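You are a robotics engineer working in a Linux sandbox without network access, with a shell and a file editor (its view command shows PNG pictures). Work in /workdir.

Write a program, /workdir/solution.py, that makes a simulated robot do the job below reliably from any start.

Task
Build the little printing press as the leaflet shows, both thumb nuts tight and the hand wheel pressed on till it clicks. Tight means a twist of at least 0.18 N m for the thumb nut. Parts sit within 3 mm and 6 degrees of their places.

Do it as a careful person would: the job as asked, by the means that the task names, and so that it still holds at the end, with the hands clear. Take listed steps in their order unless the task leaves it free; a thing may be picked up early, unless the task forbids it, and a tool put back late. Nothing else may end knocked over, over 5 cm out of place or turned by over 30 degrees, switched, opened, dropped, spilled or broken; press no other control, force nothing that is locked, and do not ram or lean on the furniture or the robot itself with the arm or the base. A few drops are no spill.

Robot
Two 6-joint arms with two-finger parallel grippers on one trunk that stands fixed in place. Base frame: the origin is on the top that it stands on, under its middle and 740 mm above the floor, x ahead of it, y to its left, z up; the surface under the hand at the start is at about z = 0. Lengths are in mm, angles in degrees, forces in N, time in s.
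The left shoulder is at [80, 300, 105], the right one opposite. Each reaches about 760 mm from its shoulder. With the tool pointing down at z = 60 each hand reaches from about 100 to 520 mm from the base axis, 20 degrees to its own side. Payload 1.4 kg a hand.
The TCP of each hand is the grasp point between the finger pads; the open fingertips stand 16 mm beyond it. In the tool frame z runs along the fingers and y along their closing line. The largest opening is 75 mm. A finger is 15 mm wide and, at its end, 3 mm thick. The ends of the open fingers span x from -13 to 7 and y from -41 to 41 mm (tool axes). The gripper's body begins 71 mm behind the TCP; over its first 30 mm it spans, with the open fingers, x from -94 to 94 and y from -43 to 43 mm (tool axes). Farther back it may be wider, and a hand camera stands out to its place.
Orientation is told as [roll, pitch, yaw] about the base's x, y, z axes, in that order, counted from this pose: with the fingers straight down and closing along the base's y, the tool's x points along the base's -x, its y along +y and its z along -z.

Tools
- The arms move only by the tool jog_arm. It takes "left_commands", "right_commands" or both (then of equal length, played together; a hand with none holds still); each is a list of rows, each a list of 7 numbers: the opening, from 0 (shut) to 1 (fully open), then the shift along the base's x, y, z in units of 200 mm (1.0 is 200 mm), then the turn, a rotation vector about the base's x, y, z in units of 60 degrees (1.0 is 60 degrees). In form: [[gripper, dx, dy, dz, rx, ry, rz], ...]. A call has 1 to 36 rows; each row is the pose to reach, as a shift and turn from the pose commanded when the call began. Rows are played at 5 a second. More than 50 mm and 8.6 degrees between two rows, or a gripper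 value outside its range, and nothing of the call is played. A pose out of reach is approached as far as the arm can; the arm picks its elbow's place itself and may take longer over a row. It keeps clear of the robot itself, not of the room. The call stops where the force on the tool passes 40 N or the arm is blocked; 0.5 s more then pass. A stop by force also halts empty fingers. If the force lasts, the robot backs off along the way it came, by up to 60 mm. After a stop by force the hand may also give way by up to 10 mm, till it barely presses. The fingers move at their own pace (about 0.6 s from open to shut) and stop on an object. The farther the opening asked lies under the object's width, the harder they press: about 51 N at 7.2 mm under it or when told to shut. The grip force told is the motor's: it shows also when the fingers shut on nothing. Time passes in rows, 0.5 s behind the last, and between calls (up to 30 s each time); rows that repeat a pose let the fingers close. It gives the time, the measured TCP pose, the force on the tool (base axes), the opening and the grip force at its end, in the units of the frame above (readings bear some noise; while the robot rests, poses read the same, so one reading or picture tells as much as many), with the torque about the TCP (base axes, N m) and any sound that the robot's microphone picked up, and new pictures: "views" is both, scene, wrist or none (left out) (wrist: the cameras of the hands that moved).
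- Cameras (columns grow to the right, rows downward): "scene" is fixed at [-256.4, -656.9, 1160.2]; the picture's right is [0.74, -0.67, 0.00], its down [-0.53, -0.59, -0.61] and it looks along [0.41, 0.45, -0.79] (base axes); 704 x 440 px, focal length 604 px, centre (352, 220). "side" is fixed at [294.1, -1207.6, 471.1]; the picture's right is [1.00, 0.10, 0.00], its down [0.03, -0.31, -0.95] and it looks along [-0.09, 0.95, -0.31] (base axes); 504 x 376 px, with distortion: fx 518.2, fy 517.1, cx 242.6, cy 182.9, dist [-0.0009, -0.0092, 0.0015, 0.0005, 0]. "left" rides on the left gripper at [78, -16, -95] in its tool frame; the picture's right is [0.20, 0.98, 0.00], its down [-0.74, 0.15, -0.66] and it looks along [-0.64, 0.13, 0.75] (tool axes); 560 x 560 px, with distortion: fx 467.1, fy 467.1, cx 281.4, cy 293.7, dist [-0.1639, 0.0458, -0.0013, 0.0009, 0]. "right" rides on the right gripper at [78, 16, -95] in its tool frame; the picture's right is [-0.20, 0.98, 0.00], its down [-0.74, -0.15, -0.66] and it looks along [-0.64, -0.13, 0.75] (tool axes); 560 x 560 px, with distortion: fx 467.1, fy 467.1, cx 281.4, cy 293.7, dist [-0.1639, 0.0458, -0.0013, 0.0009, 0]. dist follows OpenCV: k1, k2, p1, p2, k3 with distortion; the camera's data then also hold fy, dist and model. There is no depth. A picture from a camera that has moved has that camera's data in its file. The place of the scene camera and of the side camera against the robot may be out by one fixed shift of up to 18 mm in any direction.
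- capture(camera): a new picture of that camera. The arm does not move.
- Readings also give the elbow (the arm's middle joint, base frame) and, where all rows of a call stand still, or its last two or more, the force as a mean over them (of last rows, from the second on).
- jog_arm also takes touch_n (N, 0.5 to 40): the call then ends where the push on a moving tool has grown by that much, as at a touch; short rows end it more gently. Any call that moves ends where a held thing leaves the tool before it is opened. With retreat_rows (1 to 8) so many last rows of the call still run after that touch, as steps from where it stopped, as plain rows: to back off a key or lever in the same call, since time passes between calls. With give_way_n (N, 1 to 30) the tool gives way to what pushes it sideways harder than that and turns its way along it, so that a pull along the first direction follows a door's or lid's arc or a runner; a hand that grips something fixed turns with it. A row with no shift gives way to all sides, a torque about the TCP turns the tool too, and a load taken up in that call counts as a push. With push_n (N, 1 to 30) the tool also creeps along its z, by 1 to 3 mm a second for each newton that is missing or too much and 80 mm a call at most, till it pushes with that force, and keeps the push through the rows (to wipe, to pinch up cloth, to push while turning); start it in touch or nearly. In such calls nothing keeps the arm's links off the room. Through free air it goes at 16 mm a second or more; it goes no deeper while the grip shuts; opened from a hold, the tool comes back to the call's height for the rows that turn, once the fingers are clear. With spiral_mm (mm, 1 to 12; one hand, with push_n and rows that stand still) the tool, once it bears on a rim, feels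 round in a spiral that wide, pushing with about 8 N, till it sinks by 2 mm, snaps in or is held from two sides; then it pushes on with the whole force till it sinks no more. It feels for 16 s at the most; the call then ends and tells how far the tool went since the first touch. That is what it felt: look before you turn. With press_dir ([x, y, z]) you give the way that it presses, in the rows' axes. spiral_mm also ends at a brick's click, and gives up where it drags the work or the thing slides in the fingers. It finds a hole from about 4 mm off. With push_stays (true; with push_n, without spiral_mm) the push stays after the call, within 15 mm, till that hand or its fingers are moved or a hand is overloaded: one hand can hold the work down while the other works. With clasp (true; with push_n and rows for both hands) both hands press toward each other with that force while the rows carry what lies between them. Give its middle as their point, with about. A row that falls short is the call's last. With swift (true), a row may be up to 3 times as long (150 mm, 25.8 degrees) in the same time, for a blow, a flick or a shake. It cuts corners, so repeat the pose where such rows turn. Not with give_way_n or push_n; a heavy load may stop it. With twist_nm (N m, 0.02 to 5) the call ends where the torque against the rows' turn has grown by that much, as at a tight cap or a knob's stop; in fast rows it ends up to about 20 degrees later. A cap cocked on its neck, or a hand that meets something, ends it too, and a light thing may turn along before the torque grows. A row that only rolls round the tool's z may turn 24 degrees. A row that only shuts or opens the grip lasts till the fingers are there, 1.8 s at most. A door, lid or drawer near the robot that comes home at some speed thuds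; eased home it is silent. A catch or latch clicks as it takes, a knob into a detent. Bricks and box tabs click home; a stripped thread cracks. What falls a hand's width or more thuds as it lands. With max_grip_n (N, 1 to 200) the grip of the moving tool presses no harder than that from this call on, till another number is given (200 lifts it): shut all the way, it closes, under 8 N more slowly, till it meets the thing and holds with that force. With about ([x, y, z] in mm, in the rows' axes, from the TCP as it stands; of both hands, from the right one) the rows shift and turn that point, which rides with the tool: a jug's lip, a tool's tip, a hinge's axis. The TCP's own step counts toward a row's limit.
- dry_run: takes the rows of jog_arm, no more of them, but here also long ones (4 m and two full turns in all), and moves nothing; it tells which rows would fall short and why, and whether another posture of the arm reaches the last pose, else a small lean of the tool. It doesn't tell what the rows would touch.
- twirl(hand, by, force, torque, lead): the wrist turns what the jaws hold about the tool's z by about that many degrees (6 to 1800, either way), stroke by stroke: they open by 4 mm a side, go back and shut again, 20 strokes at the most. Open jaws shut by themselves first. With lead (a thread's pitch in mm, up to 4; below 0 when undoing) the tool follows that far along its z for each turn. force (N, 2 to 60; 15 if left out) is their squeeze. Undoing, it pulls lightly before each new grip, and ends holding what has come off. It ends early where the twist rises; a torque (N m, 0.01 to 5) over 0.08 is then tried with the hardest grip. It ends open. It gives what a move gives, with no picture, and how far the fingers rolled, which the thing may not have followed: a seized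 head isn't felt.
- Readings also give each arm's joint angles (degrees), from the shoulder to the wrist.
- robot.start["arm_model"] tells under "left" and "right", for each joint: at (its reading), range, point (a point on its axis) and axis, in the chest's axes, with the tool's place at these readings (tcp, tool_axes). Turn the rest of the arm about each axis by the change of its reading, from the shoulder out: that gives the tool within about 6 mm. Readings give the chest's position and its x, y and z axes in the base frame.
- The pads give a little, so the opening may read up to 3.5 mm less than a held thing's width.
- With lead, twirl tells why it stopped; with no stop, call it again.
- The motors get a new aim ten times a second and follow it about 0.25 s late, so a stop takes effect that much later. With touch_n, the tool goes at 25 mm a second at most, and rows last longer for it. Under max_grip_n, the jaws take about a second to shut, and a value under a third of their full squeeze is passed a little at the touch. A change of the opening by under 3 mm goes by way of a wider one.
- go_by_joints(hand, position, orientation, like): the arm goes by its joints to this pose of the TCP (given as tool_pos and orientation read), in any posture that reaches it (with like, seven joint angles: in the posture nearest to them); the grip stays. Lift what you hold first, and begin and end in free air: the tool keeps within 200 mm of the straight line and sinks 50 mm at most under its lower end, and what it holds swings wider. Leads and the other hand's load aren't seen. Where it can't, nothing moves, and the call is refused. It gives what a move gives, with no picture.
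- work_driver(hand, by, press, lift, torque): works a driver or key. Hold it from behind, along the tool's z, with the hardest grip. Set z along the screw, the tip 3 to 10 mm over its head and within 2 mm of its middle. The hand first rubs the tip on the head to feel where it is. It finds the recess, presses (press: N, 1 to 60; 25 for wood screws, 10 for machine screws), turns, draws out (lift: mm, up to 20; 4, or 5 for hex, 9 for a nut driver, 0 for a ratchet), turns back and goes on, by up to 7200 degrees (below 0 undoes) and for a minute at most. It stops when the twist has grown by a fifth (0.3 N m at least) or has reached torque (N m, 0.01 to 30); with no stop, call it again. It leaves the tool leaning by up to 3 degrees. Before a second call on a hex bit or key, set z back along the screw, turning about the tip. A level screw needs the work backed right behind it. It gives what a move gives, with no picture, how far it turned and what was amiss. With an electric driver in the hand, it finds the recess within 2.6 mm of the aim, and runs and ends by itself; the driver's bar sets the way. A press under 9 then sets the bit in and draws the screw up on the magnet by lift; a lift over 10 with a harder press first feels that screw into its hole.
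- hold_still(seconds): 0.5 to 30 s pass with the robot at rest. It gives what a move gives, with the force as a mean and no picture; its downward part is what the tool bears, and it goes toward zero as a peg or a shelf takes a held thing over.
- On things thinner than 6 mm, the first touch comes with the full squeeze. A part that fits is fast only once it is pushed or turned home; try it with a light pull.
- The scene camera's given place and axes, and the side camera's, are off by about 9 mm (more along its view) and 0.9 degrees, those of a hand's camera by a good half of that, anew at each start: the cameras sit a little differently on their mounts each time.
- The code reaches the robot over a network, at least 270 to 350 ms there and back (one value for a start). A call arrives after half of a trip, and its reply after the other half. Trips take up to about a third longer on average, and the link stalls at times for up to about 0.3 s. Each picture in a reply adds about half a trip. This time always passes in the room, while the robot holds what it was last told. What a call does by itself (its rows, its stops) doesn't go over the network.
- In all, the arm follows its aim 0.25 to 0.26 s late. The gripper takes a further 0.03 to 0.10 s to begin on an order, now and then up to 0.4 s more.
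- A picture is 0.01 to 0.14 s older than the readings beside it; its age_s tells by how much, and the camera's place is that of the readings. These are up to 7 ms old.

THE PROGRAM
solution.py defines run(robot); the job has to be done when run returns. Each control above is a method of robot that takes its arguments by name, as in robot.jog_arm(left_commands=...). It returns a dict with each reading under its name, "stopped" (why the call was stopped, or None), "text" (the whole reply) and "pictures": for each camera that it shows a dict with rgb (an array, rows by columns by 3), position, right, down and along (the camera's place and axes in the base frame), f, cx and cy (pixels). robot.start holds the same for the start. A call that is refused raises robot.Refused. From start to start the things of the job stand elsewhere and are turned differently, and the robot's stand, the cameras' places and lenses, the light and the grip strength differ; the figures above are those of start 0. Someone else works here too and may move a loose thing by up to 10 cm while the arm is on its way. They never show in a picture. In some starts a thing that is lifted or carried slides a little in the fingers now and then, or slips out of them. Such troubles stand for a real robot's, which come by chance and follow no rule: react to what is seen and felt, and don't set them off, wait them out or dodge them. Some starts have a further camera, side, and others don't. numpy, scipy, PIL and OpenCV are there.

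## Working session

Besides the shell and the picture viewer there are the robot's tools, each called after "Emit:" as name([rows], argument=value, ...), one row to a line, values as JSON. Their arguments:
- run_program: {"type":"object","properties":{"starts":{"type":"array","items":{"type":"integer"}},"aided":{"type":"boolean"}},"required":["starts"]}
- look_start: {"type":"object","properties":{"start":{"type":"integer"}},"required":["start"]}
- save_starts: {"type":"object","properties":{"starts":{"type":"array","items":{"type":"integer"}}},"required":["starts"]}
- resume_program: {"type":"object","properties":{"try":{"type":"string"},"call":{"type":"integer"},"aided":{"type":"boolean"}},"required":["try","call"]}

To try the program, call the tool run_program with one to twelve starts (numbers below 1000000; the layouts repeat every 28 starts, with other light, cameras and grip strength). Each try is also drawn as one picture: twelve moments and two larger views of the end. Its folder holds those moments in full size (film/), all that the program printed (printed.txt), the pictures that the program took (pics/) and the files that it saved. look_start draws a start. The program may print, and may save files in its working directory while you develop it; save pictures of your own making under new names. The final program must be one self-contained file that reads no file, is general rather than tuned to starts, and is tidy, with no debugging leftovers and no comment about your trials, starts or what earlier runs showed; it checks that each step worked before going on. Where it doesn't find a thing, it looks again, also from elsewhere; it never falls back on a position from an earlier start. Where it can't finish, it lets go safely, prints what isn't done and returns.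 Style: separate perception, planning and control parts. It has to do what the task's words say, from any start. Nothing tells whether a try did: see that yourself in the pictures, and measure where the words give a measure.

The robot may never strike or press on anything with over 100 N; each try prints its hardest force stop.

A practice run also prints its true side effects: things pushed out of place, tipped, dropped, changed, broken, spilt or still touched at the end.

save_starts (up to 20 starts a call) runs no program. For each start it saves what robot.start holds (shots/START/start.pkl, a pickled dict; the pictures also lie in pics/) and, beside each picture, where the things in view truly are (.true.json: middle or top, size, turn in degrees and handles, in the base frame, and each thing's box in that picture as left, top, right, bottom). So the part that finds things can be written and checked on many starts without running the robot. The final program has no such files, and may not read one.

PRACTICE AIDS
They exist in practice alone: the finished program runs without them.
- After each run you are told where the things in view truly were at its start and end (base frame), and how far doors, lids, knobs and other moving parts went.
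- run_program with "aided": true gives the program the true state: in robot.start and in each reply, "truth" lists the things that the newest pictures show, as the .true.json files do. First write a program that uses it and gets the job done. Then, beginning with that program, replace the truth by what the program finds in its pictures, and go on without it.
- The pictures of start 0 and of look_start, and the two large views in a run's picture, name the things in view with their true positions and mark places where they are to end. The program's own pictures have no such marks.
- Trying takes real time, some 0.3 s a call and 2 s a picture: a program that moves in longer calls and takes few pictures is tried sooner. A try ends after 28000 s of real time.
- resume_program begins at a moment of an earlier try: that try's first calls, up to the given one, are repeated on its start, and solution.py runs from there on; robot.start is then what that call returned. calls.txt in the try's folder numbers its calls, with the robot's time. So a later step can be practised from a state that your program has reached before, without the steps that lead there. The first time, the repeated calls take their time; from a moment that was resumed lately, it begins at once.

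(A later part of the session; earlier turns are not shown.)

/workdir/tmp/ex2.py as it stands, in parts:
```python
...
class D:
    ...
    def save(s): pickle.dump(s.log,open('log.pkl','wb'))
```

```bash
cd /workdir && cat src/p85_hands.py
```

```text
# =============================================================================
# CONTROL: taking, leaving and fitting parts
# =============================================================================

TAP_FORCE = 2.2         # N
SEATING_FORCE = 2.5     # N
RUN_UP = 6.0
MOST_TAPS = 20
MOST_PRESS = 14.0       # N
TRIAL_PULL = 26.0       # how far the soft arm draws at a part to find out whether it is fast
ROLLER_PLAY = 2.3       # how far the hand goes from the end of the upper roller's play to its middle
SEATED = 0.18           # N m: the twist that shows a nut to have reached the bridge
TIGHT = 0.35            # N m: the twist that it is drawn to, well above the 0.18 asked for
TIGHT_LAG = 3.2         # degrees by which the soft wrist falls behind under that twist


def note(*words):
    pass


class Search:
    """Where to try next for an opening that was missed; each miss makes the places around it less likely."""

    def __init__(self, way_out, centre=0.0, doubt=1.2, window=0.6):
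        steps = np.arange(-3.6, 3.61, 0.18)
        offsets = np.array(list(itertools.product(steps, steps))) @ swing(Z, way_out)[:, :2].T
        self.places, self.window = centre + offsets, window
        self.chance = (1 + (offsets ** 2).sum(1) / doubt ** 2) ** -1.5

    def hits(self, aims):
        return np.exp(-(np.linalg.norm(self.places - aims[..., None, :], axis=-1) / self.window) ** 3)

    def next(self):
        return self.places[np.argmax(self.hits(self.places) @ self.chance)]

    def missed(self, aim):
        self.chance *= 1 - 0.85 * self.hits(aim)


class Hands(Workplace):
    """Single handlings of parts. Each is checked; a failed one ends in free air and raises Setback."""

    def __init__(self, robot):
        super().__init__(robot)
        self.failures = []

    @contextmanager
    def trying(self, handling):
        """Notes the tool's pose in a handling that ends in a setback, so that others are preferred from then on."""
        try:
            yield
        except Setback:
            self.failures.append(handling.tool)
            raise

    def as_read(self, arm, picture, t):
        """A pose seen in a picture that was just taken, as the arm's readings have it."""
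        return arm.tool @ inverse(picture.tool) @ t

    def sight_frame(self, arm, picture):
        fit = frame_as_seen(self.scene, picture)
        note("frame", fit.score, fit.support, difference(self.scene.frame.pose, fit.pose) / RADIANS)
        if fit.support > ENOUGH_OF_FRAME and fit.score < 0.3:
            raise Setback("the frame is no longer where it was")
        return self.as_read(arm, picture, fit.pose)

    def sight_thing(self, arm, picture, thing):
        """A lying thing's pose as the readings have it. Little shows of one in the press, so the frame tells it."""
        if thing.seat is not None:
            return self.sight_frame(arm, picture) @ inverse(self.scene.frame.pose) @ thing.pose
        fit = fit_shape(thing.kind.shape, thing.pose, [picture], belief((1.2, 1.2, 0.4, 0.7, 0.7, 2)))
        note("pregrasp", fit.score, fit.support, difference(thing.pose, fit.pose) / RADIANS)
        if fit.support > 30 and fit.score < 0.35:
            raise Setback(f"the {thing.kind.name} is no longer where it was")
        return self.as_read(arm, picture, thing.kind.nearest(fit.pose, thing.pose))

    def see_load(self, arm, picture):
        """Measures how the held part sits in the fingers; one that cannot be made out counts as held askew."""
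        load = arm.load
        kind, expected = load.thing.kind, picture.tool @ load.anchor
        if not arm.holding:
            raise Setback(f"the {kind.name} has slipped out of the fingers")
        if load.grasp.skew:
            return
        fit = held_pose(kind, expected, picture)
        note("in hand", fit.score, fit.support, difference(load.pose, inverse(picture.tool) @ fit.pose) / RADIANS, arm.opening)
        if abs(arm.opening - load.grasp.width + 1) > 4.5 or (fit.support > 30 and fit.score < 0.3):
            load.grasp = replace(load.grasp, skew=True)
        else:
            load.pose = inverse(picture.tool) @ kind.nearest(fit.pose, expected)
            distance, angle = gap(load.pose @ pose(kind.middle), load.anchor @ pose(kind.middle))
            load.anchor = load.pose if distance > 2.5 or angle > 4 else load.anchor

    def close_on(self, arm, tool, grasp):
        for back, tolerance in ((18, 1.5), (0, 1.0)):
            arm.line(tool @ shift(z=-back))
            arm.settle(tolerance)
            if gap(arm.tool, arm.aim)[0] > 4:
                raise Setback("the fingers have met something on their way")
        arm.set_opening(0)
        note("closed", arm.opening, grasp.width, difference(tool, arm.tool) / RADIANS)
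        if abs(arm.opening - grasp.width + 1) > (15 if grasp.skew else 4.5):
            raise Setback("the fingers did not close on the part")

    def grip(self, thing, handling, opening):
        """Comes to a part, looks once more and grips it; returns the move from the scene to the readings."""
        arm, grasp = handling.arm, handling.grasp
        arm.set_opening(opening)
        self.go(arm, within_reach(arm, handling.tool @ shift(z=-BACK_OFF)))
        correction = self.sight_thing(arm, self.look(arm), thing) @ inverse(thing.pose)
        try:
            self.close_on(arm, correction @ handling.tool, grasp)
        except Setback:
            self.let_go(arm, opening)
            raise
        short = apply(inverse(arm.tool) @ correction, handling.tool[:3, 3])
        held = pose(short * (1, 0, 1)) @ inverse(grasp.tool)
        arm.load, thing.lying = Load(thing, grasp, held, held), False
        return correction

    def take(self, thing, handling, opening):
        """Grips a part and draws it clear of the ground, or out of the frame."""
        arm, kind = handling.arm, thing.kind
        self.grip(thing, handling, opening)
        if thing.seat is None:
            arm.draw(45 * Z)
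        elif not self.pull_out(arm, kind.entry + HOVER):
            self.let_go(arm, opening)
            raise Setback(f"the {kind.name} is stuck")
        thing.seat = None
        arm.settle(4)
        self.see_load(arm, self.look(arm))

    def slide_home(self, arm, frame):
        """Slides a gripped flat part that lies a little off its seat to where it belongs, without lifting it."""
        load, slack = arm.load, arm.bias
        kind, now = load.thing.kind, arm.tool @ load.pose
        goal = kind.nearest(frame @ self.scene.home(load.thing), now)
        (start, end), angle = (apply(t, kind.middle)[:2] for t in (now, goal)), heading(goal @ inverse(now))
        note("slide", end - start, angle)
        arm.line(shift(*end) @ turn(Z, angle) @ shift(*-start) @ arm.tool, speed=0.1)
        for _ in range(3):
            if np.linalg.norm(arm.miss(apply(load.pose, kind.middle))[:2]) > 0.7:
                arm.settle(0.5, apply(load.pose, kind.middle))
        note("slid", arm.miss(apply(load.pose, kind.middle)))
        arm.bias = slack

    def push_home(self, arm, frame):
        """Presses down a gripped part that has stopped short of its seat."""
        middle = apply(arm.load.pose, arm.load.thing.kind.middle)
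        above = apply(arm.tool, middle) - apply(frame @ arm.load.thing.seat, arm.load.thing.kind.middle)
        arm.press(shift(z=-above[2]) @ arm.tool, middle, -2 * SEATING_FORCE * Z)

    def pull_out(self, arm, distance):
        """Draws the held part out of the frame the way it went in; False if it is fast."""
        out, start = self.scene.frame.pose[:3, :3] @ arm.load.thing.kind.way_out, arm.tool
        arm.draw(TRIAL_PULL * out)
        note("pull", (arm.aim - arm.tool)[:3, 3] @ out)
        if (arm.aim - arm.tool)[:3, 3] @ out > TRIAL_PULL / 2:
            arm.line(start)
            return False
        arm.draw(max(distance - TRIAL_PULL, 0) * out + APPROACH * Z)
        return True

    def let_go(self, arm, opening, way=None):
        """Opens the fingers and draws them back, along the tool unless a way is given."""
        if arm.load:
            arm.load.thing.pose, arm.load.thing.lying = arm.tool @ arm.load.pose, True
        arm.load = None
        arm.line(arm.tool)
        arm.set_opening(opening)
        arm.rest, arm.bias = arm.sent, np.zeros(6)
        arm.draw(-BACK_OFF * arm.tool[:3, 2] if way is None else way)

    def leave(self, handling):
        """Sets the held part down at a free place."""
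        arm, load = handling.arm, handling.arm.load
        self.go(arm, within_reach(arm, shift(z=BACK_OFF) @ handling.tool))
        self.see_load(arm, self.look(arm))
        tool = handling.part @ inverse(load.pose)
        tool = shift(z=max(0.0, self.scene.ground(tool[:3, 3]) + 0.5 - lowest_point(tool, arm.opening))) @ tool
        arm.line(shift(z=5) @ tool)
        arm.settle(1.5)
        arm.line(shift(z=-2) @ tool, speed=0.1)
        self.let_go(arm, min(load.grasp.width + 14, MAX_OPENING))

    def note_losses(self):
        """Finds out whether the hands still hold their parts; a lost one is to be sought under the hand."""
        for arm in self.arms:
            if arm.load:
                arm.set_opening(0)
                if not arm.holding:
                    thing = arm.load.thing
                    thing.pose, thing.seat = shift(*arm.tool[:2, 3], BOARD_TOP) @ thing.kind.standing(Z), None
                    arm.load = None

    def tighten(self, nut):
        """Runs a nut down its stud and draws it tight."""
        seat = self.scene.frame.pose @ nut.seat
        strokes = plan_strokes([Room(arm, self.scene, [nut], arm.other.parking) for arm in self.arms], seat)
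        if strokes is None:
            raise Setback("neither arm can turn the thumb nut")
        arm = strokes.arm
        note("strokes", arm.hand, strokes.angle, angle_between(strokes.tool[:3, 2], -Z))
        arm.set_opening(TURNING_OPENING)
        self.go(arm, within_reach(arm, shift(z=35) @ seat @ strokes.tool))
        axis = self.sight_frame(arm, self.look(arm)) @ nut.seat
        turning = Turning(arm, axis, shift(z=1) @ axis @ strokes.tool, strokes.angle)
        try:
            arm.line(turning.tool)
            arm.settle()
            arm.set_opening(0)
            turning.tighten(self.scene.misfit(nut)[0][2])
        finally:
            self.let_go(arm, TURNING_OPENING, 30 * Z)


class Fitting:
    """Brings a held part to its seat, steering by the frame as the hand's own camera sees it."""

    def __init__(self, hands, handling):
        self.hands, self.arm, self.load, self.table = hands, handling.arm, handling.arm.load, handling.table
        self.kind, self.frame = self.load.thing.kind, hands.scene.frame.pose
        self.seat, self.least_height = inverse(self.frame) @ handling.part, handling.height

    @property
    def pivot(self):
        return apply(self.load.pose, self.kind.nose)

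    @property
    def out(self):
        return self.frame[:3, :3] @ self.kind.way_out

    @property
    def grasp_at_seat(self):
        return self.seat @ inverse(self.load.pose), self.load.grasp.width

    def tool_at(self, height, aside=0.0):
        tool = self.frame @ pose(height * self.kind.way_out + aside) @ self.seat @ inverse(self.load.pose)
        return eased(self.arm, tool, self.pivot, np.arange(0, MOST_LEAN + 2, 0.5))

    def position(self):
        """The part's distance from its seat, and its offset across the way there."""
        part = inverse(self.frame) @ self.arm.tool @ self.load.pose
        offset = apply(part, self.kind.nose) - apply(self.seat, self.kind.nose)
        height = float(offset @ self.kind.way_out)
        return height, offset - height * self.kind.way_out

    @property
    def may_drop(self):
        """Whether the part is so far in that it finds its seat by itself."""
        (height, offset), kind = self.position(), self.kind
        deep = height < min(kind.drop, kind.entry - kind.sink)
        return kind not in (NUT, WHEEL) and deep and np.linalg.norm(offset) < 3

    def hover(self, height, aside=0.0, tolerance=1.0):
        self.arm.line(self.tool_at(height, aside))
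        self.arm.settle(tolerance, self.pivot)

    def sight(self):
        picture = self.hands.look(self.arm)
        self.hands.see_load(self.arm, picture)
        if self.load.grasp.skew or np.isinf(self.table.cost(*self.grasp_at_seat, held=True)):
            raise Setback(f"the {self.kind.name} has slid too far in the fingers")
        self.frame = self.hands.sight_frame(self.arm, picture)

    def tap(self, aside, level):
        """Presses the part lightly against the opening; returns its position then."""
        arm, kind = self.arm, self.kind
        ready = self.tool_at(level + (5 if kind is WHEEL else 3), aside)
        arm.line(pose(RUN_UP * self.out) @ ready, ready)
        arm.settle(0.8, self.pivot, RUN_UP * self.out)
        softness = arm.compliance(self.pivot, self.out)
        arm.press(self.tool_at(level - 3, aside), self.pivot, -(TAP_FORCE + (kind.sink - 3) / softness) * self.out)
        note("tap", aside, round(softness, 1), round(self.position()[0] - level, 1), self.position()[1])
        return self.position()

    def enter(self):
        """Taps around the expected place until the part sinks into its close fit.

        A nut sinks so little that the stud's top is felt first, from both sides; it may slip on even then.
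        """
        search, level, drift = Search(self.kind.way_out), self.kind.close_fit, np.zeros(3)
        if self.kind is NUT:
            (low, place), (level, other) = sorted((self.tap(3 * s * X, level) for s in BOTH), key=lambda tap: tap[0])
            if level < self.kind.close_fit - self.kind.sink and np.linalg.norm(place - other) < 2:
                return place
            search = Search(Z, place) if low < level - self.kind.sink else search
        for count in range(1, MOST_TAPS + 1):
            aim = search.next()
            height, offset = self.tap(aim - drift, level)
            if np.linalg.norm(offset) > 10:
                break
            if height < level - self.kind.sink:
                return offset
            search.missed(offset)
            drift = np.clip(drift + 0.3 * (offset - aim), -2.5, 2.5)
            if count % 4 == 0:
                self.hover(self.kind.close_fit + HOVER)
                self.sight()
        raise Setback(f"the {self.kind.name} does not go in")

    def lower(self, aside):
        """Goes down to the seat, or as near as the hand can; an unguided part is set right on the way."""
        height = np.clip(self.table.release(*self.grasp_at_seat)[0], self.least_height, self.kind.drop + SPARE_DROP)
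        if self.kind.guided:
            force = SEATING_FORCE * (height == 0)
            self.arm.press(self.tool_at(height or -1.5, aside), self.pivot, -force * self.out, 0.15)
            return
        self.hover(height + HOVER)
        self.sight()
        aside = np.zeros(3)
        for _ in range(3):
            self.hover(height or 3, aside, 0.6)
            if height == 0:
                self.arm.line(self.tool_at(-2, aside), speed=0.1)
            note("set", aside, *self.position())
            reached, offset = self.position()
            if np.linalg.norm(offset) < 0.8 or reached > height + 4:
                break
            aside = np.clip(aside - 0.6 * offset, -2.5, 2.5)

    def start_thread(self):
        axis = pose(apply(self.arm.tool, self.pivot))
        Turning(self.arm, axis, self.arm.tool, FIRST_STROKE).turn(FIRST_STROKE, 3, SEATED, 5)

    def press_on(self, aside):
        """Presses harder and harder until the wheel clicks, then draws its roller back to the middle of its play."""
        arm, force = self.arm, 0.0
        arm.line(self.tool_at(0, aside), speed=0.1)
        home, push = arm.rest, arm.push(self.pivot, -self.out)
        while not arm.clicked and force < MOST_PRESS:
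            arm.follow([home + push * f for f in force + np.arange(0.5, 2.1, 0.5)])
            force += 2
            note("press", force, *self.position(), arm.heard)
        arm.follow([home + push * f for f in np.arange(force, -0.1, -1.0)])
        if not arm.clicked:
            raise Setback(f"the {self.kind.name} does not click")
        note("before creep", *self.position())
        arm.creep(self.out, ROLLER_PLAY)
        note("crept", *self.position(), (arm.aim - arm.tool)[:3, 3] @ self.out)

    def back_out(self):
        """Takes the part back into free air; False if it is fast."""
        short = self.kind.entry + HOVER - self.position()[0]
        if short > HOVER + 1:
            return self.hands.pull_out(self.arm, short)
        self.arm.draw(max(short, 0) * self.out + APPROACH * Z)
        return True

    def release(self):
        height, thing = self.position()[0], self.load.thing
        note("release", *self.position())
        way = None if self.kind is WHEEL else (self.kind.entry + 20 - height) * self.out
        self.hands.let_go(self.arm, self.table.widest(*self.grasp_at_seat), way)
        thing.pose, thing.seat = self.hands.scene.frame.pose @ self.seat, self.table.seat

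    def carry_out(self):
        """Fits the part and lets it go. After a setback it is drawn out again, unless it is in, fast or gone."""
        arm, kind = self.arm, self.kind
        self.hands.go(arm, within_reach(arm, shift(z=APPROACH) @ self.tool_at(kind.entry + HOVER)))
        self.sight()
        arm.heard.clear()
        try:
            for height in sorted({kind.entry, kind.close_fit or kind.entry}, reverse=True):
                self.hover(height + HOVER)
                self.sight()
            aside = self.enter() if kind.close_fit else np.zeros(3)
            if kind is NUT:
                self.start_thread()
            elif kind is WHEEL:
                self.press_on(aside)
            else:
                self.lower(aside)
        except Setback:
            arm.set_opening(0)
            if arm.holding and not (arm.clicked or self.may_drop) and self.back_out():
                raise
        self.release()


class Turning:
    """Turns a nut on its stud with strokes about the stud's axis, along which the tool need not lie."""

    def __init__(self, arm, axis, tool, stroke):
        self.arm, self.axis, self.tool, self.stroke = arm, axis, tool, stroke
        self.turned, self.lower = 0.0, 0.0

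    @property
    def angle(self):
        return wrap(-heading(self.arm.tool @ inverse(self.tool)) - self.stroke / 2) + self.stroke / 2

    def postures(self, end, degrees_per_row, press=0.0):
        start = self.angle
        pace = np.convolve(np.ones(int(abs(end - start) / degrees_per_row) + 1), [1, 1])
        angles = start + (end - start) * np.cumsum(pace) / pace.sum()
        tools = [shift(z=-press - self.lower) @ clockwise(self.axis, a) @ self.tool for a in angles]
        return [within_limits(self.arm.calibration.joints(t), 0.3) for t in tools]

    def turn(self, most, degrees_per_row, torque, press=0.0):
        """Turns on within the stroke; False if the torque was reached."""
        start, end = self.angle, min(self.angle + most, self.stroke)
        played = self.arm.follow(self.postures(end, degrees_per_row, press), twist_nm=torque)
        self.turned += self.angle - start
        note("turn", self.turned, torque, played and self.angle > end - TIGHT_LAG, (apply(self.arm.tool @ inverse(self.tool), self.axis[:3, 3]) - self.axis[:3, 3]).round(1))
        return played and self.angle > end - TIGHT_LAG

    def grip_anew(self):
        """Opens, goes back to where a stroke begins and shuts; learns how far friction leaves the hand too high."""
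        here, back = self.postures(self.angle, 1)[-1:], self.postures(0, 7.8)
        wide = TURNING_OPENING / MAX_OPENING
        self.arm.follow(here * 2 + back + back[-1:] * 4, [0.0] + [wide] * (len(back) + 3) + [0.0] * 2)
        self.lower = float(np.clip(self.lower + 0.6 * (self.arm.tool[2, 3] - self.tool[2, 3]), -5, 7))

    def tighten(self, height):
        """Runs the nut down from a height, then turns slowly until it resists in two grips, one after the other."""
        creep, stops, left = 0.0, 0, 360 * height
        while stops < 2:
            if self.angle > self.stroke - 8:
                self.grip_anew()
            if abs(self.arm.opening - NUT.grips[0].width + 1) > 3.5:
                raise Setback("the thumb nut is not between the fingers")
            if self.turned > left + 720:
                raise Setback("the thumb nut does not get tight")
            before = self.turned
            if creep <= 0:
                near = self.turned + self.stroke > left - 360
                creep, stops = (0.0 if self.turn(360, 5.0 if near else 7.5, SEATED, 2.0) else 60.0), 0
            elif self.turn(20, 1.2, TIGHT):
                creep -= max(self.turned - before, 1.0)
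            else:
                creep, stops = 40.0, stops + 1
                if stops < 2:
                    self.grip_anew()


def describe(h):
    return None
```

```bash
cd /workdir && cat src/p65_grasps.py
```

```text
# =============================================================================
# PLANNING: grasps, and the way of a part from where it lies to its seat
# =============================================================================

FINGERTIP = np.array([-1.3, 0.0, 16.0])
LET_GO = 5.0            # how much the fingers open to let go
HOVER = 6.0             # distance before the close fit at which a part is lined up
APPROACH = 19.0         # height over that place at which the way to a seat begins
BACK_OFF = 40.0         # length of the straight way to a grasp
FIRST_STROKE = 40.0     # degrees that a nut is turned before it is first let go
TURNING_OPENING = 45.0
SPARE_DROP = 3.0
FALL = 6.0              # how far a part may fall where the fingertips reach below it
MOST_LEAN = 5.0         # degrees by which a part may lean where it enters the frame
RELAY_COST = 8.0
DROP_COST = 30.0
FAILURE_COST = 5.0
HEAD_START = 1.6        # by how much a handling that has been checked is preferred


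@dataclass(eq=False)
class Grasp:
    """The tool's pose in a part's frame, and the width between the pads."""
    tool: np.ndarray
    width: float
    cost: float
    cost_at_seat: float
    skew: bool


@lru_cache(maxsize=None)
def grasps_of(kind):
    """All different grasps of a kind of part."""
    part, grasps, seen = Obstacles([(kind.shape, np.eye(4))]), [], np.zeros((1, 4, 4))
    for grip in kind.grips:
        for lead, roll, pitch in itertools.product(grip.leads, (0, 180), np.arange(0, 360, 7.5)):
            tool = (pose(grip.point, swing(Y, grip.across)) @ turn(Z, roll) @ turn(Y, pitch)
                    @ shift(*(lead * Z - FINGERTIP)))
            if np.abs(seen - tool).max((1, 2)).min() > 0.02:
                seen = np.vstack([seen, kind.symmetries @ tool])
                if part.from_pieces(hand_pieces(tool, grip.width + LET_GO), 3) > 1.0:
                    cost = grip.cost + 0.1 * grip.leads.index(lead)
                    grasps.append(Grasp(tool, grip.width, cost, grip.cost_at_seat, grip.skew))
    return grasps


def awkwardness(tools):
    """A cost for a tool that leans, above all about its x."""
    return 2.5 * (1 + tools[..., 2, 2]) + 25 * tools[..., 2, 1] ** 2


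def lowest_point(tools, opening):
    corners = np.vstack([apply(t, shape.corners) for shape, t in hand_pieces(np.eye(4), opening)])
    return (tools[..., 2, :3] @ corners.T).min(-1) + tools[..., 2, 3]


class SeatTable:
    """How near to a seat each pose of the tool can bring a part. All poses are in the frame's axes."""

    def __init__(self, kind, seat, filled):
        self.kind, self.seat, self.known = kind, seat, {}
        self.obstacles = Obstacles([(FRAME.shape, np.eye(4)), (TABLE, np.eye(4))] + [(k.shape, t) for k, t in filled])

    def release(self, tool, width):
        """The least distance from the seat that the hand can reach, and its clearance up to there."""
        key = (tool.round(1).tobytes(), width)
            kind, least, self.known[key] = self.kind, 8.0, (np.inf, 0.0)
            highest = kind.drop + SPARE_DROP
            near = np.arange(highest, -0.1, -1.0 if highest < 25 else -3.0)
            for height in np.r_[np.arange(highest + 12, kind.entry + 2 * HOVER, 12), near]:
                pieces = hand_pieces(pose(height * kind.way_out) @ tool, width + LET_GO)
                least = self.obstacles.from_pieces(pieces, least)
                if least < 0.5 or (height < kind.drop and least < min(2.5, self.known[key][1] - 0.3)):
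                    break
                if height <= highest:
                    self.known[key] = (float(height), least)

    def widest(self, tool, width):
        """The opening with which to let go and draw back."""
        height = self.release(tool, width)[0]
        options = ((w, *self.release(tool, w)) for w in (width + 9, width + 4))
        roomy = (w for w, least, clearance in options if least <= height and clearance > 2.5)
        return min(next(roomy, width) + LET_GO, MAX_OPENING)

    def cost(self, tool, width, held):
        """A part that is held already may be fitted with less to spare than one that is yet to be taken."""
        height, clearance = self.release(tool, width)
        if clearance < (0.5 if held else 1.5) or height > self.kind.drop + SPARE_DROP * held:
            return np.inf
        return 2 * height / self.kind.drop + 4 / max(clearance, 1.0)


@dataclass(eq=False)
class Handling:
    """An arm at a part, to take it or to leave it; at a seat, with that seat's table and the least height there."""
    arm: "Arm"
    grasp: Grasp
    part: np.ndarray
    table: SeatTable = None
    height: float = 0.0

    @property
    def tool(self):
        return self.part @ self.grasp.tool


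def finished_press(scene):
    return [(kind.shape, scene.frame.pose @ seat) for kind in dict.fromkeys(STOCK) for seat in kind.seats]


def free_places(scene, thing, up, step=5.0):
    """Level poses at which a part can be set down with room around it: between the arms and before each."""
    kind, points = thing.kind, ground_points((110, -420), (520, 620), step)

    def distance_from(marked):
        return ndimage.distance_transform_edt(np.pad(~marked, 1))[1:-1, 1:-1] * step

    def ground_plan(pieces):
        marked = np.zeros(points.shape[:2], np.uint8)
        for shape, t in pieces:
            cells = (apply(t, shape.corners) - points[0, 0])[:, 1::-1] / step
            cv2.fillConvexPoly(marked, cv2.convexHull(cells.round().astype(np.int32)), 1)
        return marked > 0

    inside = scene.inside_board(points)
    room = distance_from(ground_plan(scene.obstacles([thing]) + scene.bounds + finished_press(scene)))
    edge = distance_from((np.abs(inside) < step) | (inside < (-120 if kind.round_about is not X else 0)))
    strips = ground_plan([(k.shape, t) for k, t in scene.rests]) | scene.on_wood(points)
    uneven = distance_from(strips) < 12
    merits = np.minimum(room, 55) - 20 * (inside < 0) - 25 * uneven
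    merits[(room < 12) | (edge < 6) | (uneven & kind.small)] = -1000
    places = []
    for yaw in range(0, 360, 30):
        footprint = np.zeros((45, 45), np.uint8)
        cells = apply(turn(Z, yaw) @ kind.standing(up), kind.shape.corners)[:, 1::-1] / step + 22
        cv2.fillConvexPoly(footprint, cv2.convexHull(cells.round().astype(np.int32)), 1)
        worst = cv2.erode(merits.astype(np.float32), footprint)
        for centre in ((270, 0), (270, 250), (270, -250)):
            merit = worst - 0.15 * np.linalg.norm(points[..., :2] - centre, axis=-1)
            for _ in range(2):
                spot = points[np.unravel_index(np.argmax(merit), merit.shape)]
                if merit.max() > -500:
                    places.append(shift(*spot[:2], scene.ground(spot)) @ turn(Z, yaw))
                merit[np.linalg.norm(points - spot, axis=-1) < 70] = -1000
    return np.unique(np.reshape(places, (-1, 4, 4)), axis=0)


class Transfer:
    """Finds the cheapest chain of takings and leavings that brings a part to one of its seats.

    A station is a resting pose of the part: 0 where it lies, 1 the seats, the others places
    where it can be set down to be taken anew. A hold is a grasp in one of the arms.
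    With no seats given, the chain ends at one of those other places.
    """

    SOURCE, GOAL = 0, 1

    def __init__(self, arms, scene, thing, tables, failures=()):
        self.arms, self.scene, self.thing, self.kind, self.failures = arms, scene, thing, thing.kind, failures
        self.holder = next((arm for arm in arms if arm.load and arm.load.thing is thing), None)
        self.grasps = list(grasps_of(self.kind))
        if self.holder:
            self.grasps.append(replace(self.holder.load.grasp, tool=inverse(self.holder.load.pose)))
        self.tools = np.array([g.tool for g in self.grasps])
        touched = [thing] + scene.beneath(thing)
        self.rooms = {arm: Room(arm, scene, touched, arm.other.parking) for arm in arms}
        self.others = Obstacles(scene.obstacles(touched))
        self.rows = {key: [] for key in ("station", "hold", "part", "take", "leave")}
        self.seats, self.tables, self.heights, self.checked, self.stations = tables, {}, {}, set(), 2
        if not self.holder:
            self.add_source(thing.pose)
        for table in tables:
            self.add_seat(table)

    def add(self, stations, grasps, parts, take, leave, moves):
        """Adds, for each arm, the rows that it reaches after the first move and, leaning a little, after the others."""
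        tools = parts @ self.tools[grasps]
        first = len(self.rows["hold"])
        for k, arm in enumerate(self.arms):
            reach = [reach_cost(arm, move @ tools, MOST_LEAN * (move is not moves[0])) for move in moves]
            cost = awkwardness(tools) + np.max(reach, 0)
            keep = np.isfinite(cost)
            new = dict(station=stations, hold=grasps + k * len(self.grasps), part=parts,
                       take=cost + take + np.array([g.cost for g in self.grasps])[grasps], leave=cost + leave)
            for key, values in new.items():
                old = self.rows[key]
                self.rows[key] = np.concatenate([old, values[keep]]) if len(old) else values[keep]
        return range(first, len(self.rows["hold"]))

    def pairs(self, parts, steepest):
        """The grasps and part poses with the fingers pointing down enough and closing nearly level."""
        tools = parts[:, None] @ self.tools
        p, g = np.nonzero((tools[..., 2, 2] < -np.cos(np.radians(steepest))) & (np.abs(tools[..., 2, 1]) < 0.5))
        return p, g, tools[p, g]

    def add_source(self, t, cost=0.0):
        parts = t @ self.kind.symmetries
        p, g, tools = self.pairs(parts, 60)
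        keep = lowest_point(tools, 30) > self.scene.floor_at(self.thing) + self.kind.skim
        self.add(np.full(keep.sum(), self.SOURCE), g[keep], parts[p[keep]], cost, np.inf, [shift(), shift(z=15)])

    def add_tipped(self):
        """Grasps that meet a small part at a slant, so that the closing fingers have to tip it straight."""
        if self.kind.small and not self.holder and self.thing.seat is None:
            for axis, angle in itertools.product((X, Y, Z), (-22, -11, 11, 22)):
                tip = pose(self.kind.middle) @ turn(axis, angle) @ pose(-self.kind.middle)
                self.add_source(self.thing.pose @ tip, 12 + abs(angle) / 3)

    def add_seat(self, table):
        out = self.scene.frame.pose[:3, :3] @ self.kind.way_out
        parts = self.scene.frame.pose @ table.seat @ self.kind.symmetries
        p, g, _ = self.pairs(parts, 95)
        p, g = (index[[not self.grasps[k].skew for k in g]] for index in (p, g))
        moves = [pose(out * self.kind.drop), pose(out * (self.kind.entry + HOVER))]
        if self.kind is NUT:
            moves += [moves[1] @ clockwise(parts[0], FIRST_STROKE * share) for share in (0.5, 1)]
        costs = np.array([self.grasps[k].cost_at_seat for k in g])
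        for row in self.add(np.full(len(p), self.GOAL), g, parts[p], np.inf, costs, moves):
            self.tables[row] = table

    def add_relays(self):
        """Stations between the arms and before each of them, in each of the part's resting poses."""
        kind = self.kind
        upright = (self.thing.pose @ kind.symmetries)[:, 2, :3] @ kind.ups[0]
        turning = upright.max() < 0.8
        tilts = [np.eye(4)] + [turn(axis, 14 * s) for axis in (X, Y) for s in BOTH if turning or self.holder]
        for up in kind.ups if turning else kind.ups[:1]:
            places = free_places(self.scene, self.thing, up)
            stations = self.stations + np.arange(len(places))
            self.stations += len(places)
            for k, tilt in enumerate(tilts):
                resting = tilt @ kind.standing(up)
                parts = shift(z=-apply(resting, kind.shape.corners)[:, 2].min()) @ resting @ kind.symmetries
                p, g, tools = self.pairs(parts, 45)
                spare, own = lowest_point(tools, 30) - kind.skim, g >= len(grasps_of(kind))
                keep = (np.abs(tools[:, 2, 1]) < 0.12 + 0.2 * own) & (spare > -FALL * (own | (not kind.small)))
                keep &= own | turning | (k == 0)
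                if keep.any() and len(places):
                    p, g, spare = p[keep], g[keep], np.tile(spare[keep], len(places))
                    placed = shifted((places[:, None] @ parts[p]).reshape(-1, 4, 4), np.outer(np.maximum(-spare, 0), Z))
                    self.add(np.repeat(stations, len(p)), np.tile(g, len(places)), placed,
                             np.where(spare > 0.3, 0.0, np.inf) + (np.inf if k else 0.0),
                             2.0 * bool(k) + 0.3 * np.maximum(-spare, 0), [shift(z=8)])

    def add_drops(self):
        """A station for a held part that is only to be got rid of: just above the ground, however it comes to lie."""
        if self.holder and not self.seats:
            turned = np.array([pose(rotation=r) @ self.holder.load.pose for r in tool_orientations()[:600:7]])
            lowest = np.minimum([apply(t, self.kind.shape.corners)[:, 2].min() for t in turned],
                                lowest_point(turned @ self.tools[-1], MAX_OPENING) - 1)
            turned = shifted(turned, -np.c_[[apply(t, self.kind.middle)[:2] for t in turned], lowest])
            places = np.unique(free_places(self.scene, self.thing, self.kind.ups[0])[:, :3, 3], axis=0)
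            parts = np.reshape([shifted(turned, place) for place in places], (-1, 4, 4))
            self.add(np.full(len(parts), self.stations), np.full(len(parts), len(self.grasps) - 1), parts, np.inf,
                     DROP_COST, [shift(z=8)])
            self.stations += 1

    def handling(self, row):
        arm, grasp = divmod(self.rows["hold"][row], len(self.grasps))
        return Handling(self.arms[arm], self.grasps[grasp], self.rows["part"][row], self.tables.get(row),
                        self.heights.get(row, 0.0))

    def approach(self, handling):
        """The opening with which to come to a lying part, and the clearance from other things."""
        part, best = Obstacles([(self.kind.shape, handling.part)]), (MAX_OPENING, -FAR)
        for spare in (18, 12, 7):
            opening, least = min(handling.grasp.width + spare, MAX_OPENING), spare / 2
            for back in (0, 12, 25, BACK_OFF):
                pieces = hand_pieces(handling.tool @ shift(z=-back), opening)
                least = min(self.others.from_pieces(pieces, least), part.from_pieces(pieces, least) + 2)
            best = max(best, (opening, least), key=lambda option: option[1])
            if least > 4:
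                break
        return best

    def failed(self, handling):
        """How often a handling like this one has failed."""
        return sum(distance < 8 and angle < 10 for distance, angle in (gap(handling.tool, t) for t in self.failures))

    def room_cost(self, handling, near, far, opening):
        """A cost for the arm's clearance with the tool at the part and where its way there begins."""
        arm = handling.arm
        if self.rooms[arm].clearance(within_reach(arm, near), opening, limit=12) <= 0.5:
            return np.inf
        clearance = self.rooms[arm].clearance(within_reach(arm, far), opening, limit=12)
        return FAILURE_COST * self.failed(handling) + 24 / clearance - 2 if clearance > 3 else np.inf

    def seat_cost(self, row):
        """Where the arm has no room to go all the way, the part is to be let go higher up."""
        h, frame, kind = self.handling(row), self.scene.frame.pose, self.kind
        at_seat, out = (inverse(frame) @ h.tool, h.grasp.width), frame[:3, :3] @ kind.way_out
        cost = h.table.cost(*at_seat, held=h.grasp not in grasps_of(kind))
        if np.isfinite(cost):
            least, far = h.table.release(*at_seat)[0], shifted(h.tool, (kind.entry + HOVER) * out + APPROACH * Z)
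            for short in np.linspace(0, kind.drop - least, 1 + int(max(kind.drop - least, 0) / 5)):
                extra = self.room_cost(h, shifted(h.tool, (least + short) * out), far, h.grasp.width + LET_GO)
                if np.isfinite(extra):
                    self.heights[row] = (least + short) * (short > 0)
                    return cost + extra + np.sqrt(2 * short)
        return np.inf

    def extra_cost(self, row):
        """What a close look at the clearances adds to a row's cost."""
        if row in self.tables:
            return self.seat_cost(row)
        h = self.handling(row)
        opening, clearance = self.approach(h)
        if clearance < 1.5:
            return np.inf
        return 6 / clearance + self.room_cost(h, shifted(h.tool, 2.5 * Z), h.tool @ shift(z=-BACK_OFF), opening)

    def chain(self):
        """The rows of the cheapest chain by the costs as they stand."""
        r, holds = self.rows, len(self.arms) * len(self.grasps)
        if not len(r["hold"]):
            return None
        own = np.arange(holds) % len(self.grasps) >= len(grasps_of(self.kind))
        take = np.where(own[r["hold"]], np.inf, r["take"])
        lying, ends = np.full(self.stations, np.inf), np.arange(self.stations) >= self.GOAL
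        ends[2:] = not self.seats
        for _ in range(5 if self.stations > 2 else 1):
            onward = np.where(ends, 0.0, lying + RELAY_COST)
            leaving, held = r["leave"] + onward[r["station"]], np.full(holds, np.inf)
            np.minimum.at(held, r["hold"], leaving)
            taking = take + held[r["hold"]]
            np.minimum.at(lying, r["station"], taking)
        rows, station = [], self.SOURCE
        while not ends[station]:
            if self.holder and not rows:
                hold = (self.arms.index(self.holder) + 1) * len(self.grasps) - 1
                if not np.isfinite(held[hold]):
                    return None
            elif np.isfinite(lying[station]) and len(rows) < 12:
                rows.append(int(np.argmin(np.where(r["station"] == station, taking, np.inf))))
                hold = r["hold"][rows[-1]]
            else:
                return None
            rows.append(int(np.argmin(np.where(r["hold"] == hold, leaving, np.inf))))
            station = r["station"][rows[-1]]
        return rows

    def check(self, row):
        self.checked.add(row)
        extra = self.extra_cost(row)
        for key in ("take", "leave"):
            self.rows[key][row] += extra - HEAD_START
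        return np.isfinite(extra)

    def search(self, patience):
        """Checks the rows of the cheapest chain, those at its ends first, until a chain stands."""
        for _ in range(patience):
            rows = self.chain()
            if rows is None or self.checked.issuperset(rows):
                return rows
            all(row in self.checked or self.check(row) for row in rows[-1:] + rows[:-1])
        return None

    def taking(self):
        """The best way to take the part where it lies, whatever may follow, or None."""
        while np.isfinite(self.rows["take"]).any():
            row = int(np.argmin(self.rows["take"]))
            if row in self.checked:
                return self.handling(row)
            self.check(row)
        return None

    def total(self, rows):
        return self.rows["leave"][rows[::-2]].sum() + self.rows["take"][rows[-2::-2]].sum()

    def plan(self):
        """Takings and leavings in turn (a held part's begin with a leaving), or None."""
        rows = self.search(2000)
        for widen in (self.add_relays, self.add_tipped, self.add_drops):
            if rows is None or self.total(rows) > RELAY_COST + 2:
                widen()
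                rows = self.search(1500) or rows
        return rows and [self.handling(row) for row in rows]
```

```bash
cd /workdir && ls runs/037_start224/pics | grep png | tail -32 | tr '\n' ' '; sed -n 160,192p runs/037_start224/calls.txt | tr '\n' ';'
```

```text
161_left.png 173_left.png 176_left.png 178_left.png 180_left.png 184_left.png 191_left.png 194_left.png 197_left.png 202_left.png 218_left.png 220_left.png 222_left.png 225_left.png 228_left.png 234_left.png 236_left.png 243_left.png 257_right.png 259_right.png 263_right.png 265_right.png 268_right.png 271_right.png 274_right.png 276_right.png 280_right.png 282_right.png 285_right.png 287_right.png 291_right.png 293_right.png 160 463.7 s capture;161 468.2 s jog_arm;162 469.5 s jog_arm;163 470.6 s jog_arm;164 471.6 s jog_arm;165 471.9 s capture;166 475.3 s jog_arm;167 476.5 s jog_arm;168 477.5 s jog_arm;169 478.6 s jog_arm;170 479.6 s jog_arm;171 481.5 s jog_arm;172 482.5 s jog_arm;173 483.6 s jog_arm;174 484.6 s jog_arm;175 486.6 s jog_arm;176 488.3 s jog_arm;177 492.0 s jog_arm;178 496.1 s jog_arm;179 497.8 s jog_arm;180 498.2 s capture;181 503.2 s jog_arm;182 503.7 s capture;183 507.9 s jog_arm;184 508.3 s capture;185 512.1 s jog_arm;186 512.4 s capture;187 515.6 s jog_arm;188 518.0 s jog_arm;189 518.3 s capture;190 521.1 s jog_arm;191 523.1 s jog_arm;192 524.9 s jog_arm;
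```

```bash
cd /workdir && python3 - <<'E'
from PIL import Image
names=['220_left','222_left','225_left','228_left','234_left','236_left','243_left','257_right']
ims=[Image.open(f'runs/037_start224/pics/{n}.png').convert('RGB').resize((400,400)) for n in names]
W=Image.new('RGB',(1600,800))
for i,m in enumerate(ims): W.paste(m,(400*(i%4),400*(i//4)))
W.save('tmp/m224.png')
E
sed -n 1,241p src/p16_parts.py | grep -n -A14 '^BED'; cat tmp/wrapper.py; cat tmp/full.py
```

```text
167:BED = Kind("bed", bed_shape(), "black", [Grip((0, 89, 15), Y, 12, (7,)), Grip((0, 89, 15), Y, 12, (5, 3.5), 3)],
168-           [shift(z=57)], entry=61, close_fit=61, sink=4.2, guided=False, leeway=(2.5, 12, 2, 8), slides=True, marks=89)
169-PAD = Kind("felt pad", Shape([box(27.9, 64.9, (0, 3.7), 0.5, "red")], step=2.5), "red",
170-           [Grip((0, y, 2), X, 56, (4, 1.5), y / 30) for y in (0, 15, 25, 35, 45)]
171-           + [Grip((0, y, 2), X, 56, (1, 0, -1), 7) for y in (48, 56)],
172-           [shift(z=63)], entry=55, drop=6, guided=False, leeway=(8, 12, 2, 10), slides=True, lies_on=BED,
173-           alike=HALF_TURN + tuple(shift(z=3.7) @ turn(a, 180) for a in (X, Y)))
174-BLACK = Kind("black roller", roller_shape(77.6, "black"), "black",
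175-             [Grip((x, 0, 0), Y, 32, (7, 5.5, 9), abs(x) / 10) for x in (0, 8, -8, 16, -16)],
176-             [shift(z=83)], entry=40, guided=False, leeway=(2.5, 4.5, 2, 5), chocks=7, alike=SAME, round_about=X,
177-             lookalikes=(turn(Z, 180), shift(20) @ turn(Z, 180), shift(20), shift(-20)))
178-WHITE = Kind("white bearing", white_shape(), "white",
179-             [Grip((0, 0, 31), X, 19, (4, 7)), Grip((0, 0, 22), X, 19, (6,), 1), Grip((0, 0, 16), X, 19, (6, 10), 2),
180-              Grip((0, 0, 30), Y, 28, (6, 9), 1.5), *skew_grips(30)],
181-             [shift(s * POST_X, 0, 77.5) for s in BOTH], entry=40.5, close_fit=40.5, drop=22, leeway=(2, 2, 2, 8),
import sys; sys.path.insert(0,'/workdir/tmp')
from full import *
lib.ATTEMPTS=4
def run(robot):
    full(robot)
"""Instrumented full run."""
from dev import *
import dev,resource,noway
def frame_table(tr):
    T=truth_things(tr); f=[t for t in T if t.kind is FRAME]
    if not f: return 'no frame in truth'
    out=[]
    for t,raw in zip(T,[t for t in tr if t['name'] in NAMES]):
        if t.kind is FRAME: continue
        l=inverse(f[0].pose)@t.pose
        if t.kind is BLACK: l=l@shift(10)@shift(-10)
        mid=apply(inverse(f[0].pose),raw['centre'])
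        s=min(t.kind.seats,key=lambda s:np.linalg.norm(mid-apply(s,t.kind.middle))); d=mid-apply(s,t.kind.middle)
        yaw=0 if t.kind is NUT else wrap(heading(l),180)
        out.append('%s%s/%.0f/%s'%(t.kind.name[:5],d.round(1).tolist(),yaw,raw.get('tilt')) if np.linalg.norm(d)<40 else t.kind.name[:5]+':loose')
    return ' '.join(out).replace(', ',',')
def instrument():
    noway.hook(say)
    ts=Builder.take_stock
    def take_stock(b):
        if b.scene.things: return
        ts(b); R=dev.R; b.done=[]
        if R.truth:
            b.W=truth_to_world(b.arms[0].calibration,R.start); tr=pickle.load(open('/workdir/tmp/T.pkl','rb'))[int(os.getcwd().split('start')[-1])%28]
            say('STOCK',' '.join('%s%s'%(t.kind.name[:5],err(b,t,tr) if t.lying else 'MISSING') for t in b.scene.things))
        checkpoint(b,'stock')
    Builder.take_stock=take_stock
    bi=Builder.build_in
    def build_in(b,th):
        if th in b.done: return
        name=th.kind.name.split()[0]+str(sum(t.kind is th.kind for t in b.done)); say('BEGIN',name)
        bi(b,th); b.done.append(th)
        say('DONE',name,dev.R.truth and seat_err(b,th),'rss',resource.getrusage(0).ru_maxrss//1024); checkpoint(b,name)
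    Builder.build_in=build_in
    lk=Workplace.look
    def look(b,arm):
        if len(keep)>8: flush()
        p=lk(b,arm); p_last[0]=p.num; return p
    Workplace.look=look
    lib.note=lambda *a: say(' p%d'%p_last[0],*[round(x,2) if isinstance(x,float) else x.round(1) if isinstance(x,np.ndarray) else x for x in a])
p_last=[0]
def full(robot,resume=None):
    R=begin(robot); instrument()
    try:
        b=restore(*resume) if resume else Builder(R)
        b.build()
    except Exception: say('CRASH',traceback.format_exc())
    try:
        R.capture(camera='scene'); say('END',R.truth and frame_table(R.truth))
    except Exception: say('CRASH',traceback.format_exc())
    finish()
```

View /workdir/tmp/m224.png

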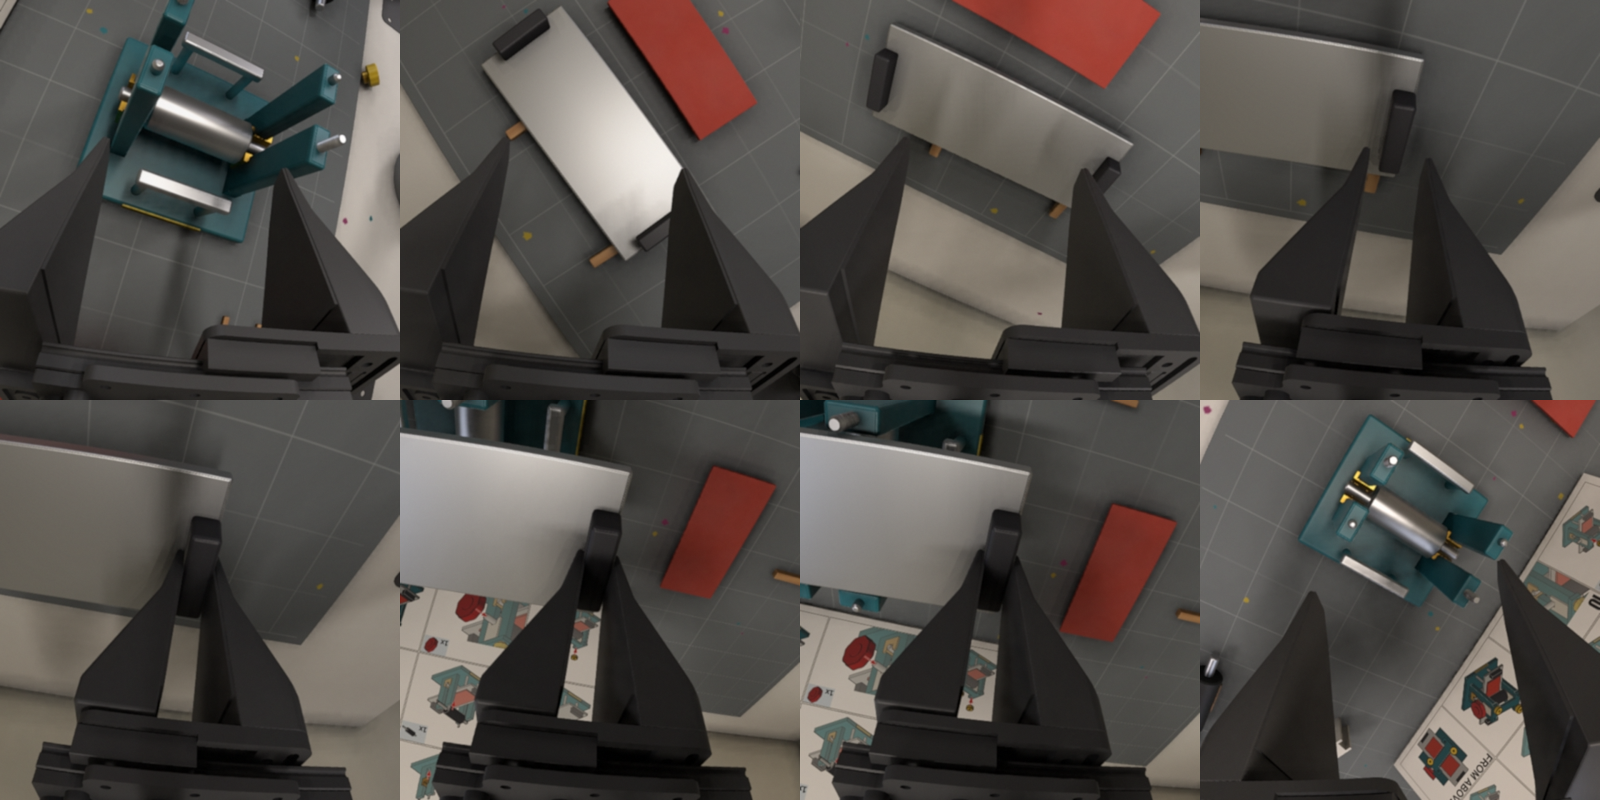

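```bash
cd /workdir && cp solution.py tmp/solution_037.py && cp tmp/wrapper.py solution.py && cat tmp/noway.py | head -50
```

```text
import lib
from lib import *
from builtins import print
def parts_of(room,q,opening,load):
    arm=room.arm; L=arm.calibration.links(q); pcs=hand_pieces(L[-1]@pose(TCP_OFFSET),opening); lp=load_pieces(L[-1]@pose(TCP_OFFSET),load); balls=np.vstack([apply(L[k],ARM_BALLS[k]) for k in ARM_BALLS])
    d=dict(joint=joint_margin(q)*10,upper=room.things.from_points(apply(L[1],UPPER_ARM_BALLS),70)-40,balls=room.obstacles.from_points(balls,70)-40,hand=room.obstacles.from_pieces(pcs+lp),load=room.other_arm.from_pieces(lp),other=min(room.other_arm.from_pieces(pcs,60),room.other_arm.from_points(balls,100)-40)-25,self=2.5*(room.own_clearance(q,opening,load)-2.5))
    k=min(d,key=d.get); return '%s%.0f'%(k[0],d[k])
def explain(room,start,goal,opening,load):
    hand=room.arm.hand; out=['NOWAY %s %s %s -> %s %s'%(hand,np.degrees(start).round(),forward(hand,start)[:3,3].round(),np.degrees(goal).round(),forward(hand,goal)[:3,3].round())]
    if np.isnan(goal).any(): return out[0]
    for z in (170,260):
        way=[start,raised(hand,start,z),raised(hand,goal,z),goal]; st,_=resample(hand,way,25)
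        out.append('  z%d '%z+' '.join(parts_of(room,q,opening,load) for q in st))
    return '\n'.join(out)
def hook(say):
    pp=lib.plan_path
    def plan_path(room,start,goal,opening,load=None):
        r=pp(room,start,goal,opening,load)
        if r is None: say(explain(room,start,goal,opening,load))
        return r
    lib.plan_path=plan_path
```

Emit:
run_program(starts=[224,252], aided=true)

```text
start 224: the program ran to its end; ended at 2319 s after 846 calls; force stops 0; side effects: none; picture: runs/038_start224/film.png
truly, at the start (base frame, mm): press frame middle [300.0, 75.0, 73.0], turned -180.0 degrees; brass lower bearing middle [114.0, -2.0, 15.0], turned -21.0 degrees; white upper bearing middle [359.0, -168.0, 26.0], turned 154.0 degrees; brass lower bearing middle [302.0, 461.0, 18.0], turned 3.0 degrees; white upper bearing middle [234.0, -293.0, 26.0], turned -142.0 degrees; steel roller middle [210.0, 219.0, 22.0], turned 179.0 degrees; black rubber roller middle [205.0, -191.0, 22.0], turned 179.0 degrees; press bed middle [346.0, 365.0, 25.0], turned 92.0 degrees; red felt pad middle [359.0, 272.0, 16.0], turned -91.0 degrees; teal top bridge middle [381.0, -318.0, 18.0], turned -91.0 degrees; thumb nut middle [115.0, -92.0, 10.0], turned 51.0 degrees; thumb nut middle [322.0, -405.0, 14.0], turned 103.0 degrees; red hand wheel middle [256.0, -363.0, 33.0], turned -1.0 degrees; grey work board middle [396.0, 17.0, 7.0], turned -91.0 degrees; leaflet middle [554.0, 14.0, 139.0], turned -91.0 degrees; yellow t-shirt middle [351.0, -689.0, 33.0]
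truly, at the end (base frame, mm): press frame middle [298.0, 75.0, 73.0], turned 180.0 degrees; brass lower bearing middle [253.0, 75.0, 42.0], turned 0.0 degrees; white upper bearing middle [252.0, 75.0, 103.0], turned 180.0 degrees; brass lower bearing middle [345.0, 75.0, 42.0], turned -180.0 degrees; white upper bearing middle [344.0, 74.0, 103.0], turned 0.0 degrees; steel roller middle [300.0, 75.0, 47.0], turned 90.0 degrees; black rubber roller middle [288.0, 75.0, 89.0], turned 89.0 degrees; press bed middle [299.0, 75.0, 74.0], turned 0.0 degrees; red felt pad middle [297.0, 74.0, 71.0], turned 180.0 degrees; teal top bridge middle [299.0, 74.0, 128.0], turned 0.0 degrees; thumb nut middle [252.0, 96.0, 140.0], turned -98.0 degrees; thumb nut middle [344.0, 54.0, 140.0], turned -136.0 degrees; red hand wheel middle [223.0, 75.0, 89.0], turned -90.0 degrees; yellow t-shirt middle [351.0, -689.0, 33.0]

start 252: the program ran to its end; ended at 2515 s after 917 calls; force stops 0; side effects: none; picture: runs/038_start252/film.png
truly, at the start (base frame, mm): press frame middle [300.0, 75.0, 73.0], turned -180.0 degrees; brass lower bearing middle [114.0, -2.0, 15.0], turned -21.0 degrees; white upper bearing middle [359.0, -168.0, 26.0], turned 154.0 degrees; brass lower bearing middle [302.0, 461.0, 18.0], turned 3.0 degrees; white upper bearing middle [234.0, -293.0, 26.0], turned -142.0 degrees; steel roller middle [210.0, 219.0, 22.0], turned 179.0 degrees; black rubber roller middle [205.0, -191.0, 22.0], turned 179.0 degrees; press bed middle [346.0, 365.0, 25.0], turned 92.0 degrees; red felt pad middle [359.0, 272.0, 16.0], turned -91.0 degrees; teal top bridge middle [381.0, -318.0, 18.0], turned -91.0 degrees; thumb nut middle [115.0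, -92.0, 10.0], turned 51.0 degrees; thumb nut middle [322.0, -405.0, 14.0], turned 103.0 degrees; red hand wheel middle [256.0, -363.0, 33.0], turned -1.0 degrees; grey work board middle [396.0, 17.0, 7.0], turned -91.0 degrees; leaflet middle [554.0, 14.0, 139.0], turned -91.0 degrees; yellow t-shirt middle [351.0, -689.0, 33.0]
truly, at the end (base frame, mm): press frame middle [299.0, 75.0, 73.0], turned 180.0 degrees; brass lower bearing middle [253.0, 75.0, 42.0], turned 0.0 degrees; white upper bearing middle [252.0, 75.0, 103.0], turned 180.0 degrees; brass lower bearing middle [345.0, 75.0, 42.0], turned 180.0 degrees; white upper bearing middle [344.0, 75.0, 103.0], turned 0.0 degrees; steel roller middle [300.0, 75.0, 47.0], turned -90.0 degrees; black rubber roller middle [288.0, 74.0, 89.0], turned 89.0 degrees; press bed middle [298.0, 74.0, 74.0], turned 0.0 degrees; red felt pad middle [298.0, 73.0, 71.0], turned 180.0 degrees; teal top bridge middle [299.0, 75.0, 128.0], turned 0.0 degrees; thumb nut middle [253.0, 96.0, 140.0], turned -103.0 degrees; thumb nut middle [345.0, 54.0, 140.0], turned 169.0 degrees; red hand wheel middle [223.0, 74.0, 89.0], turned -89.0 degrees; yellow t-shirt middle [351.0, -689.0, 33.0]
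```

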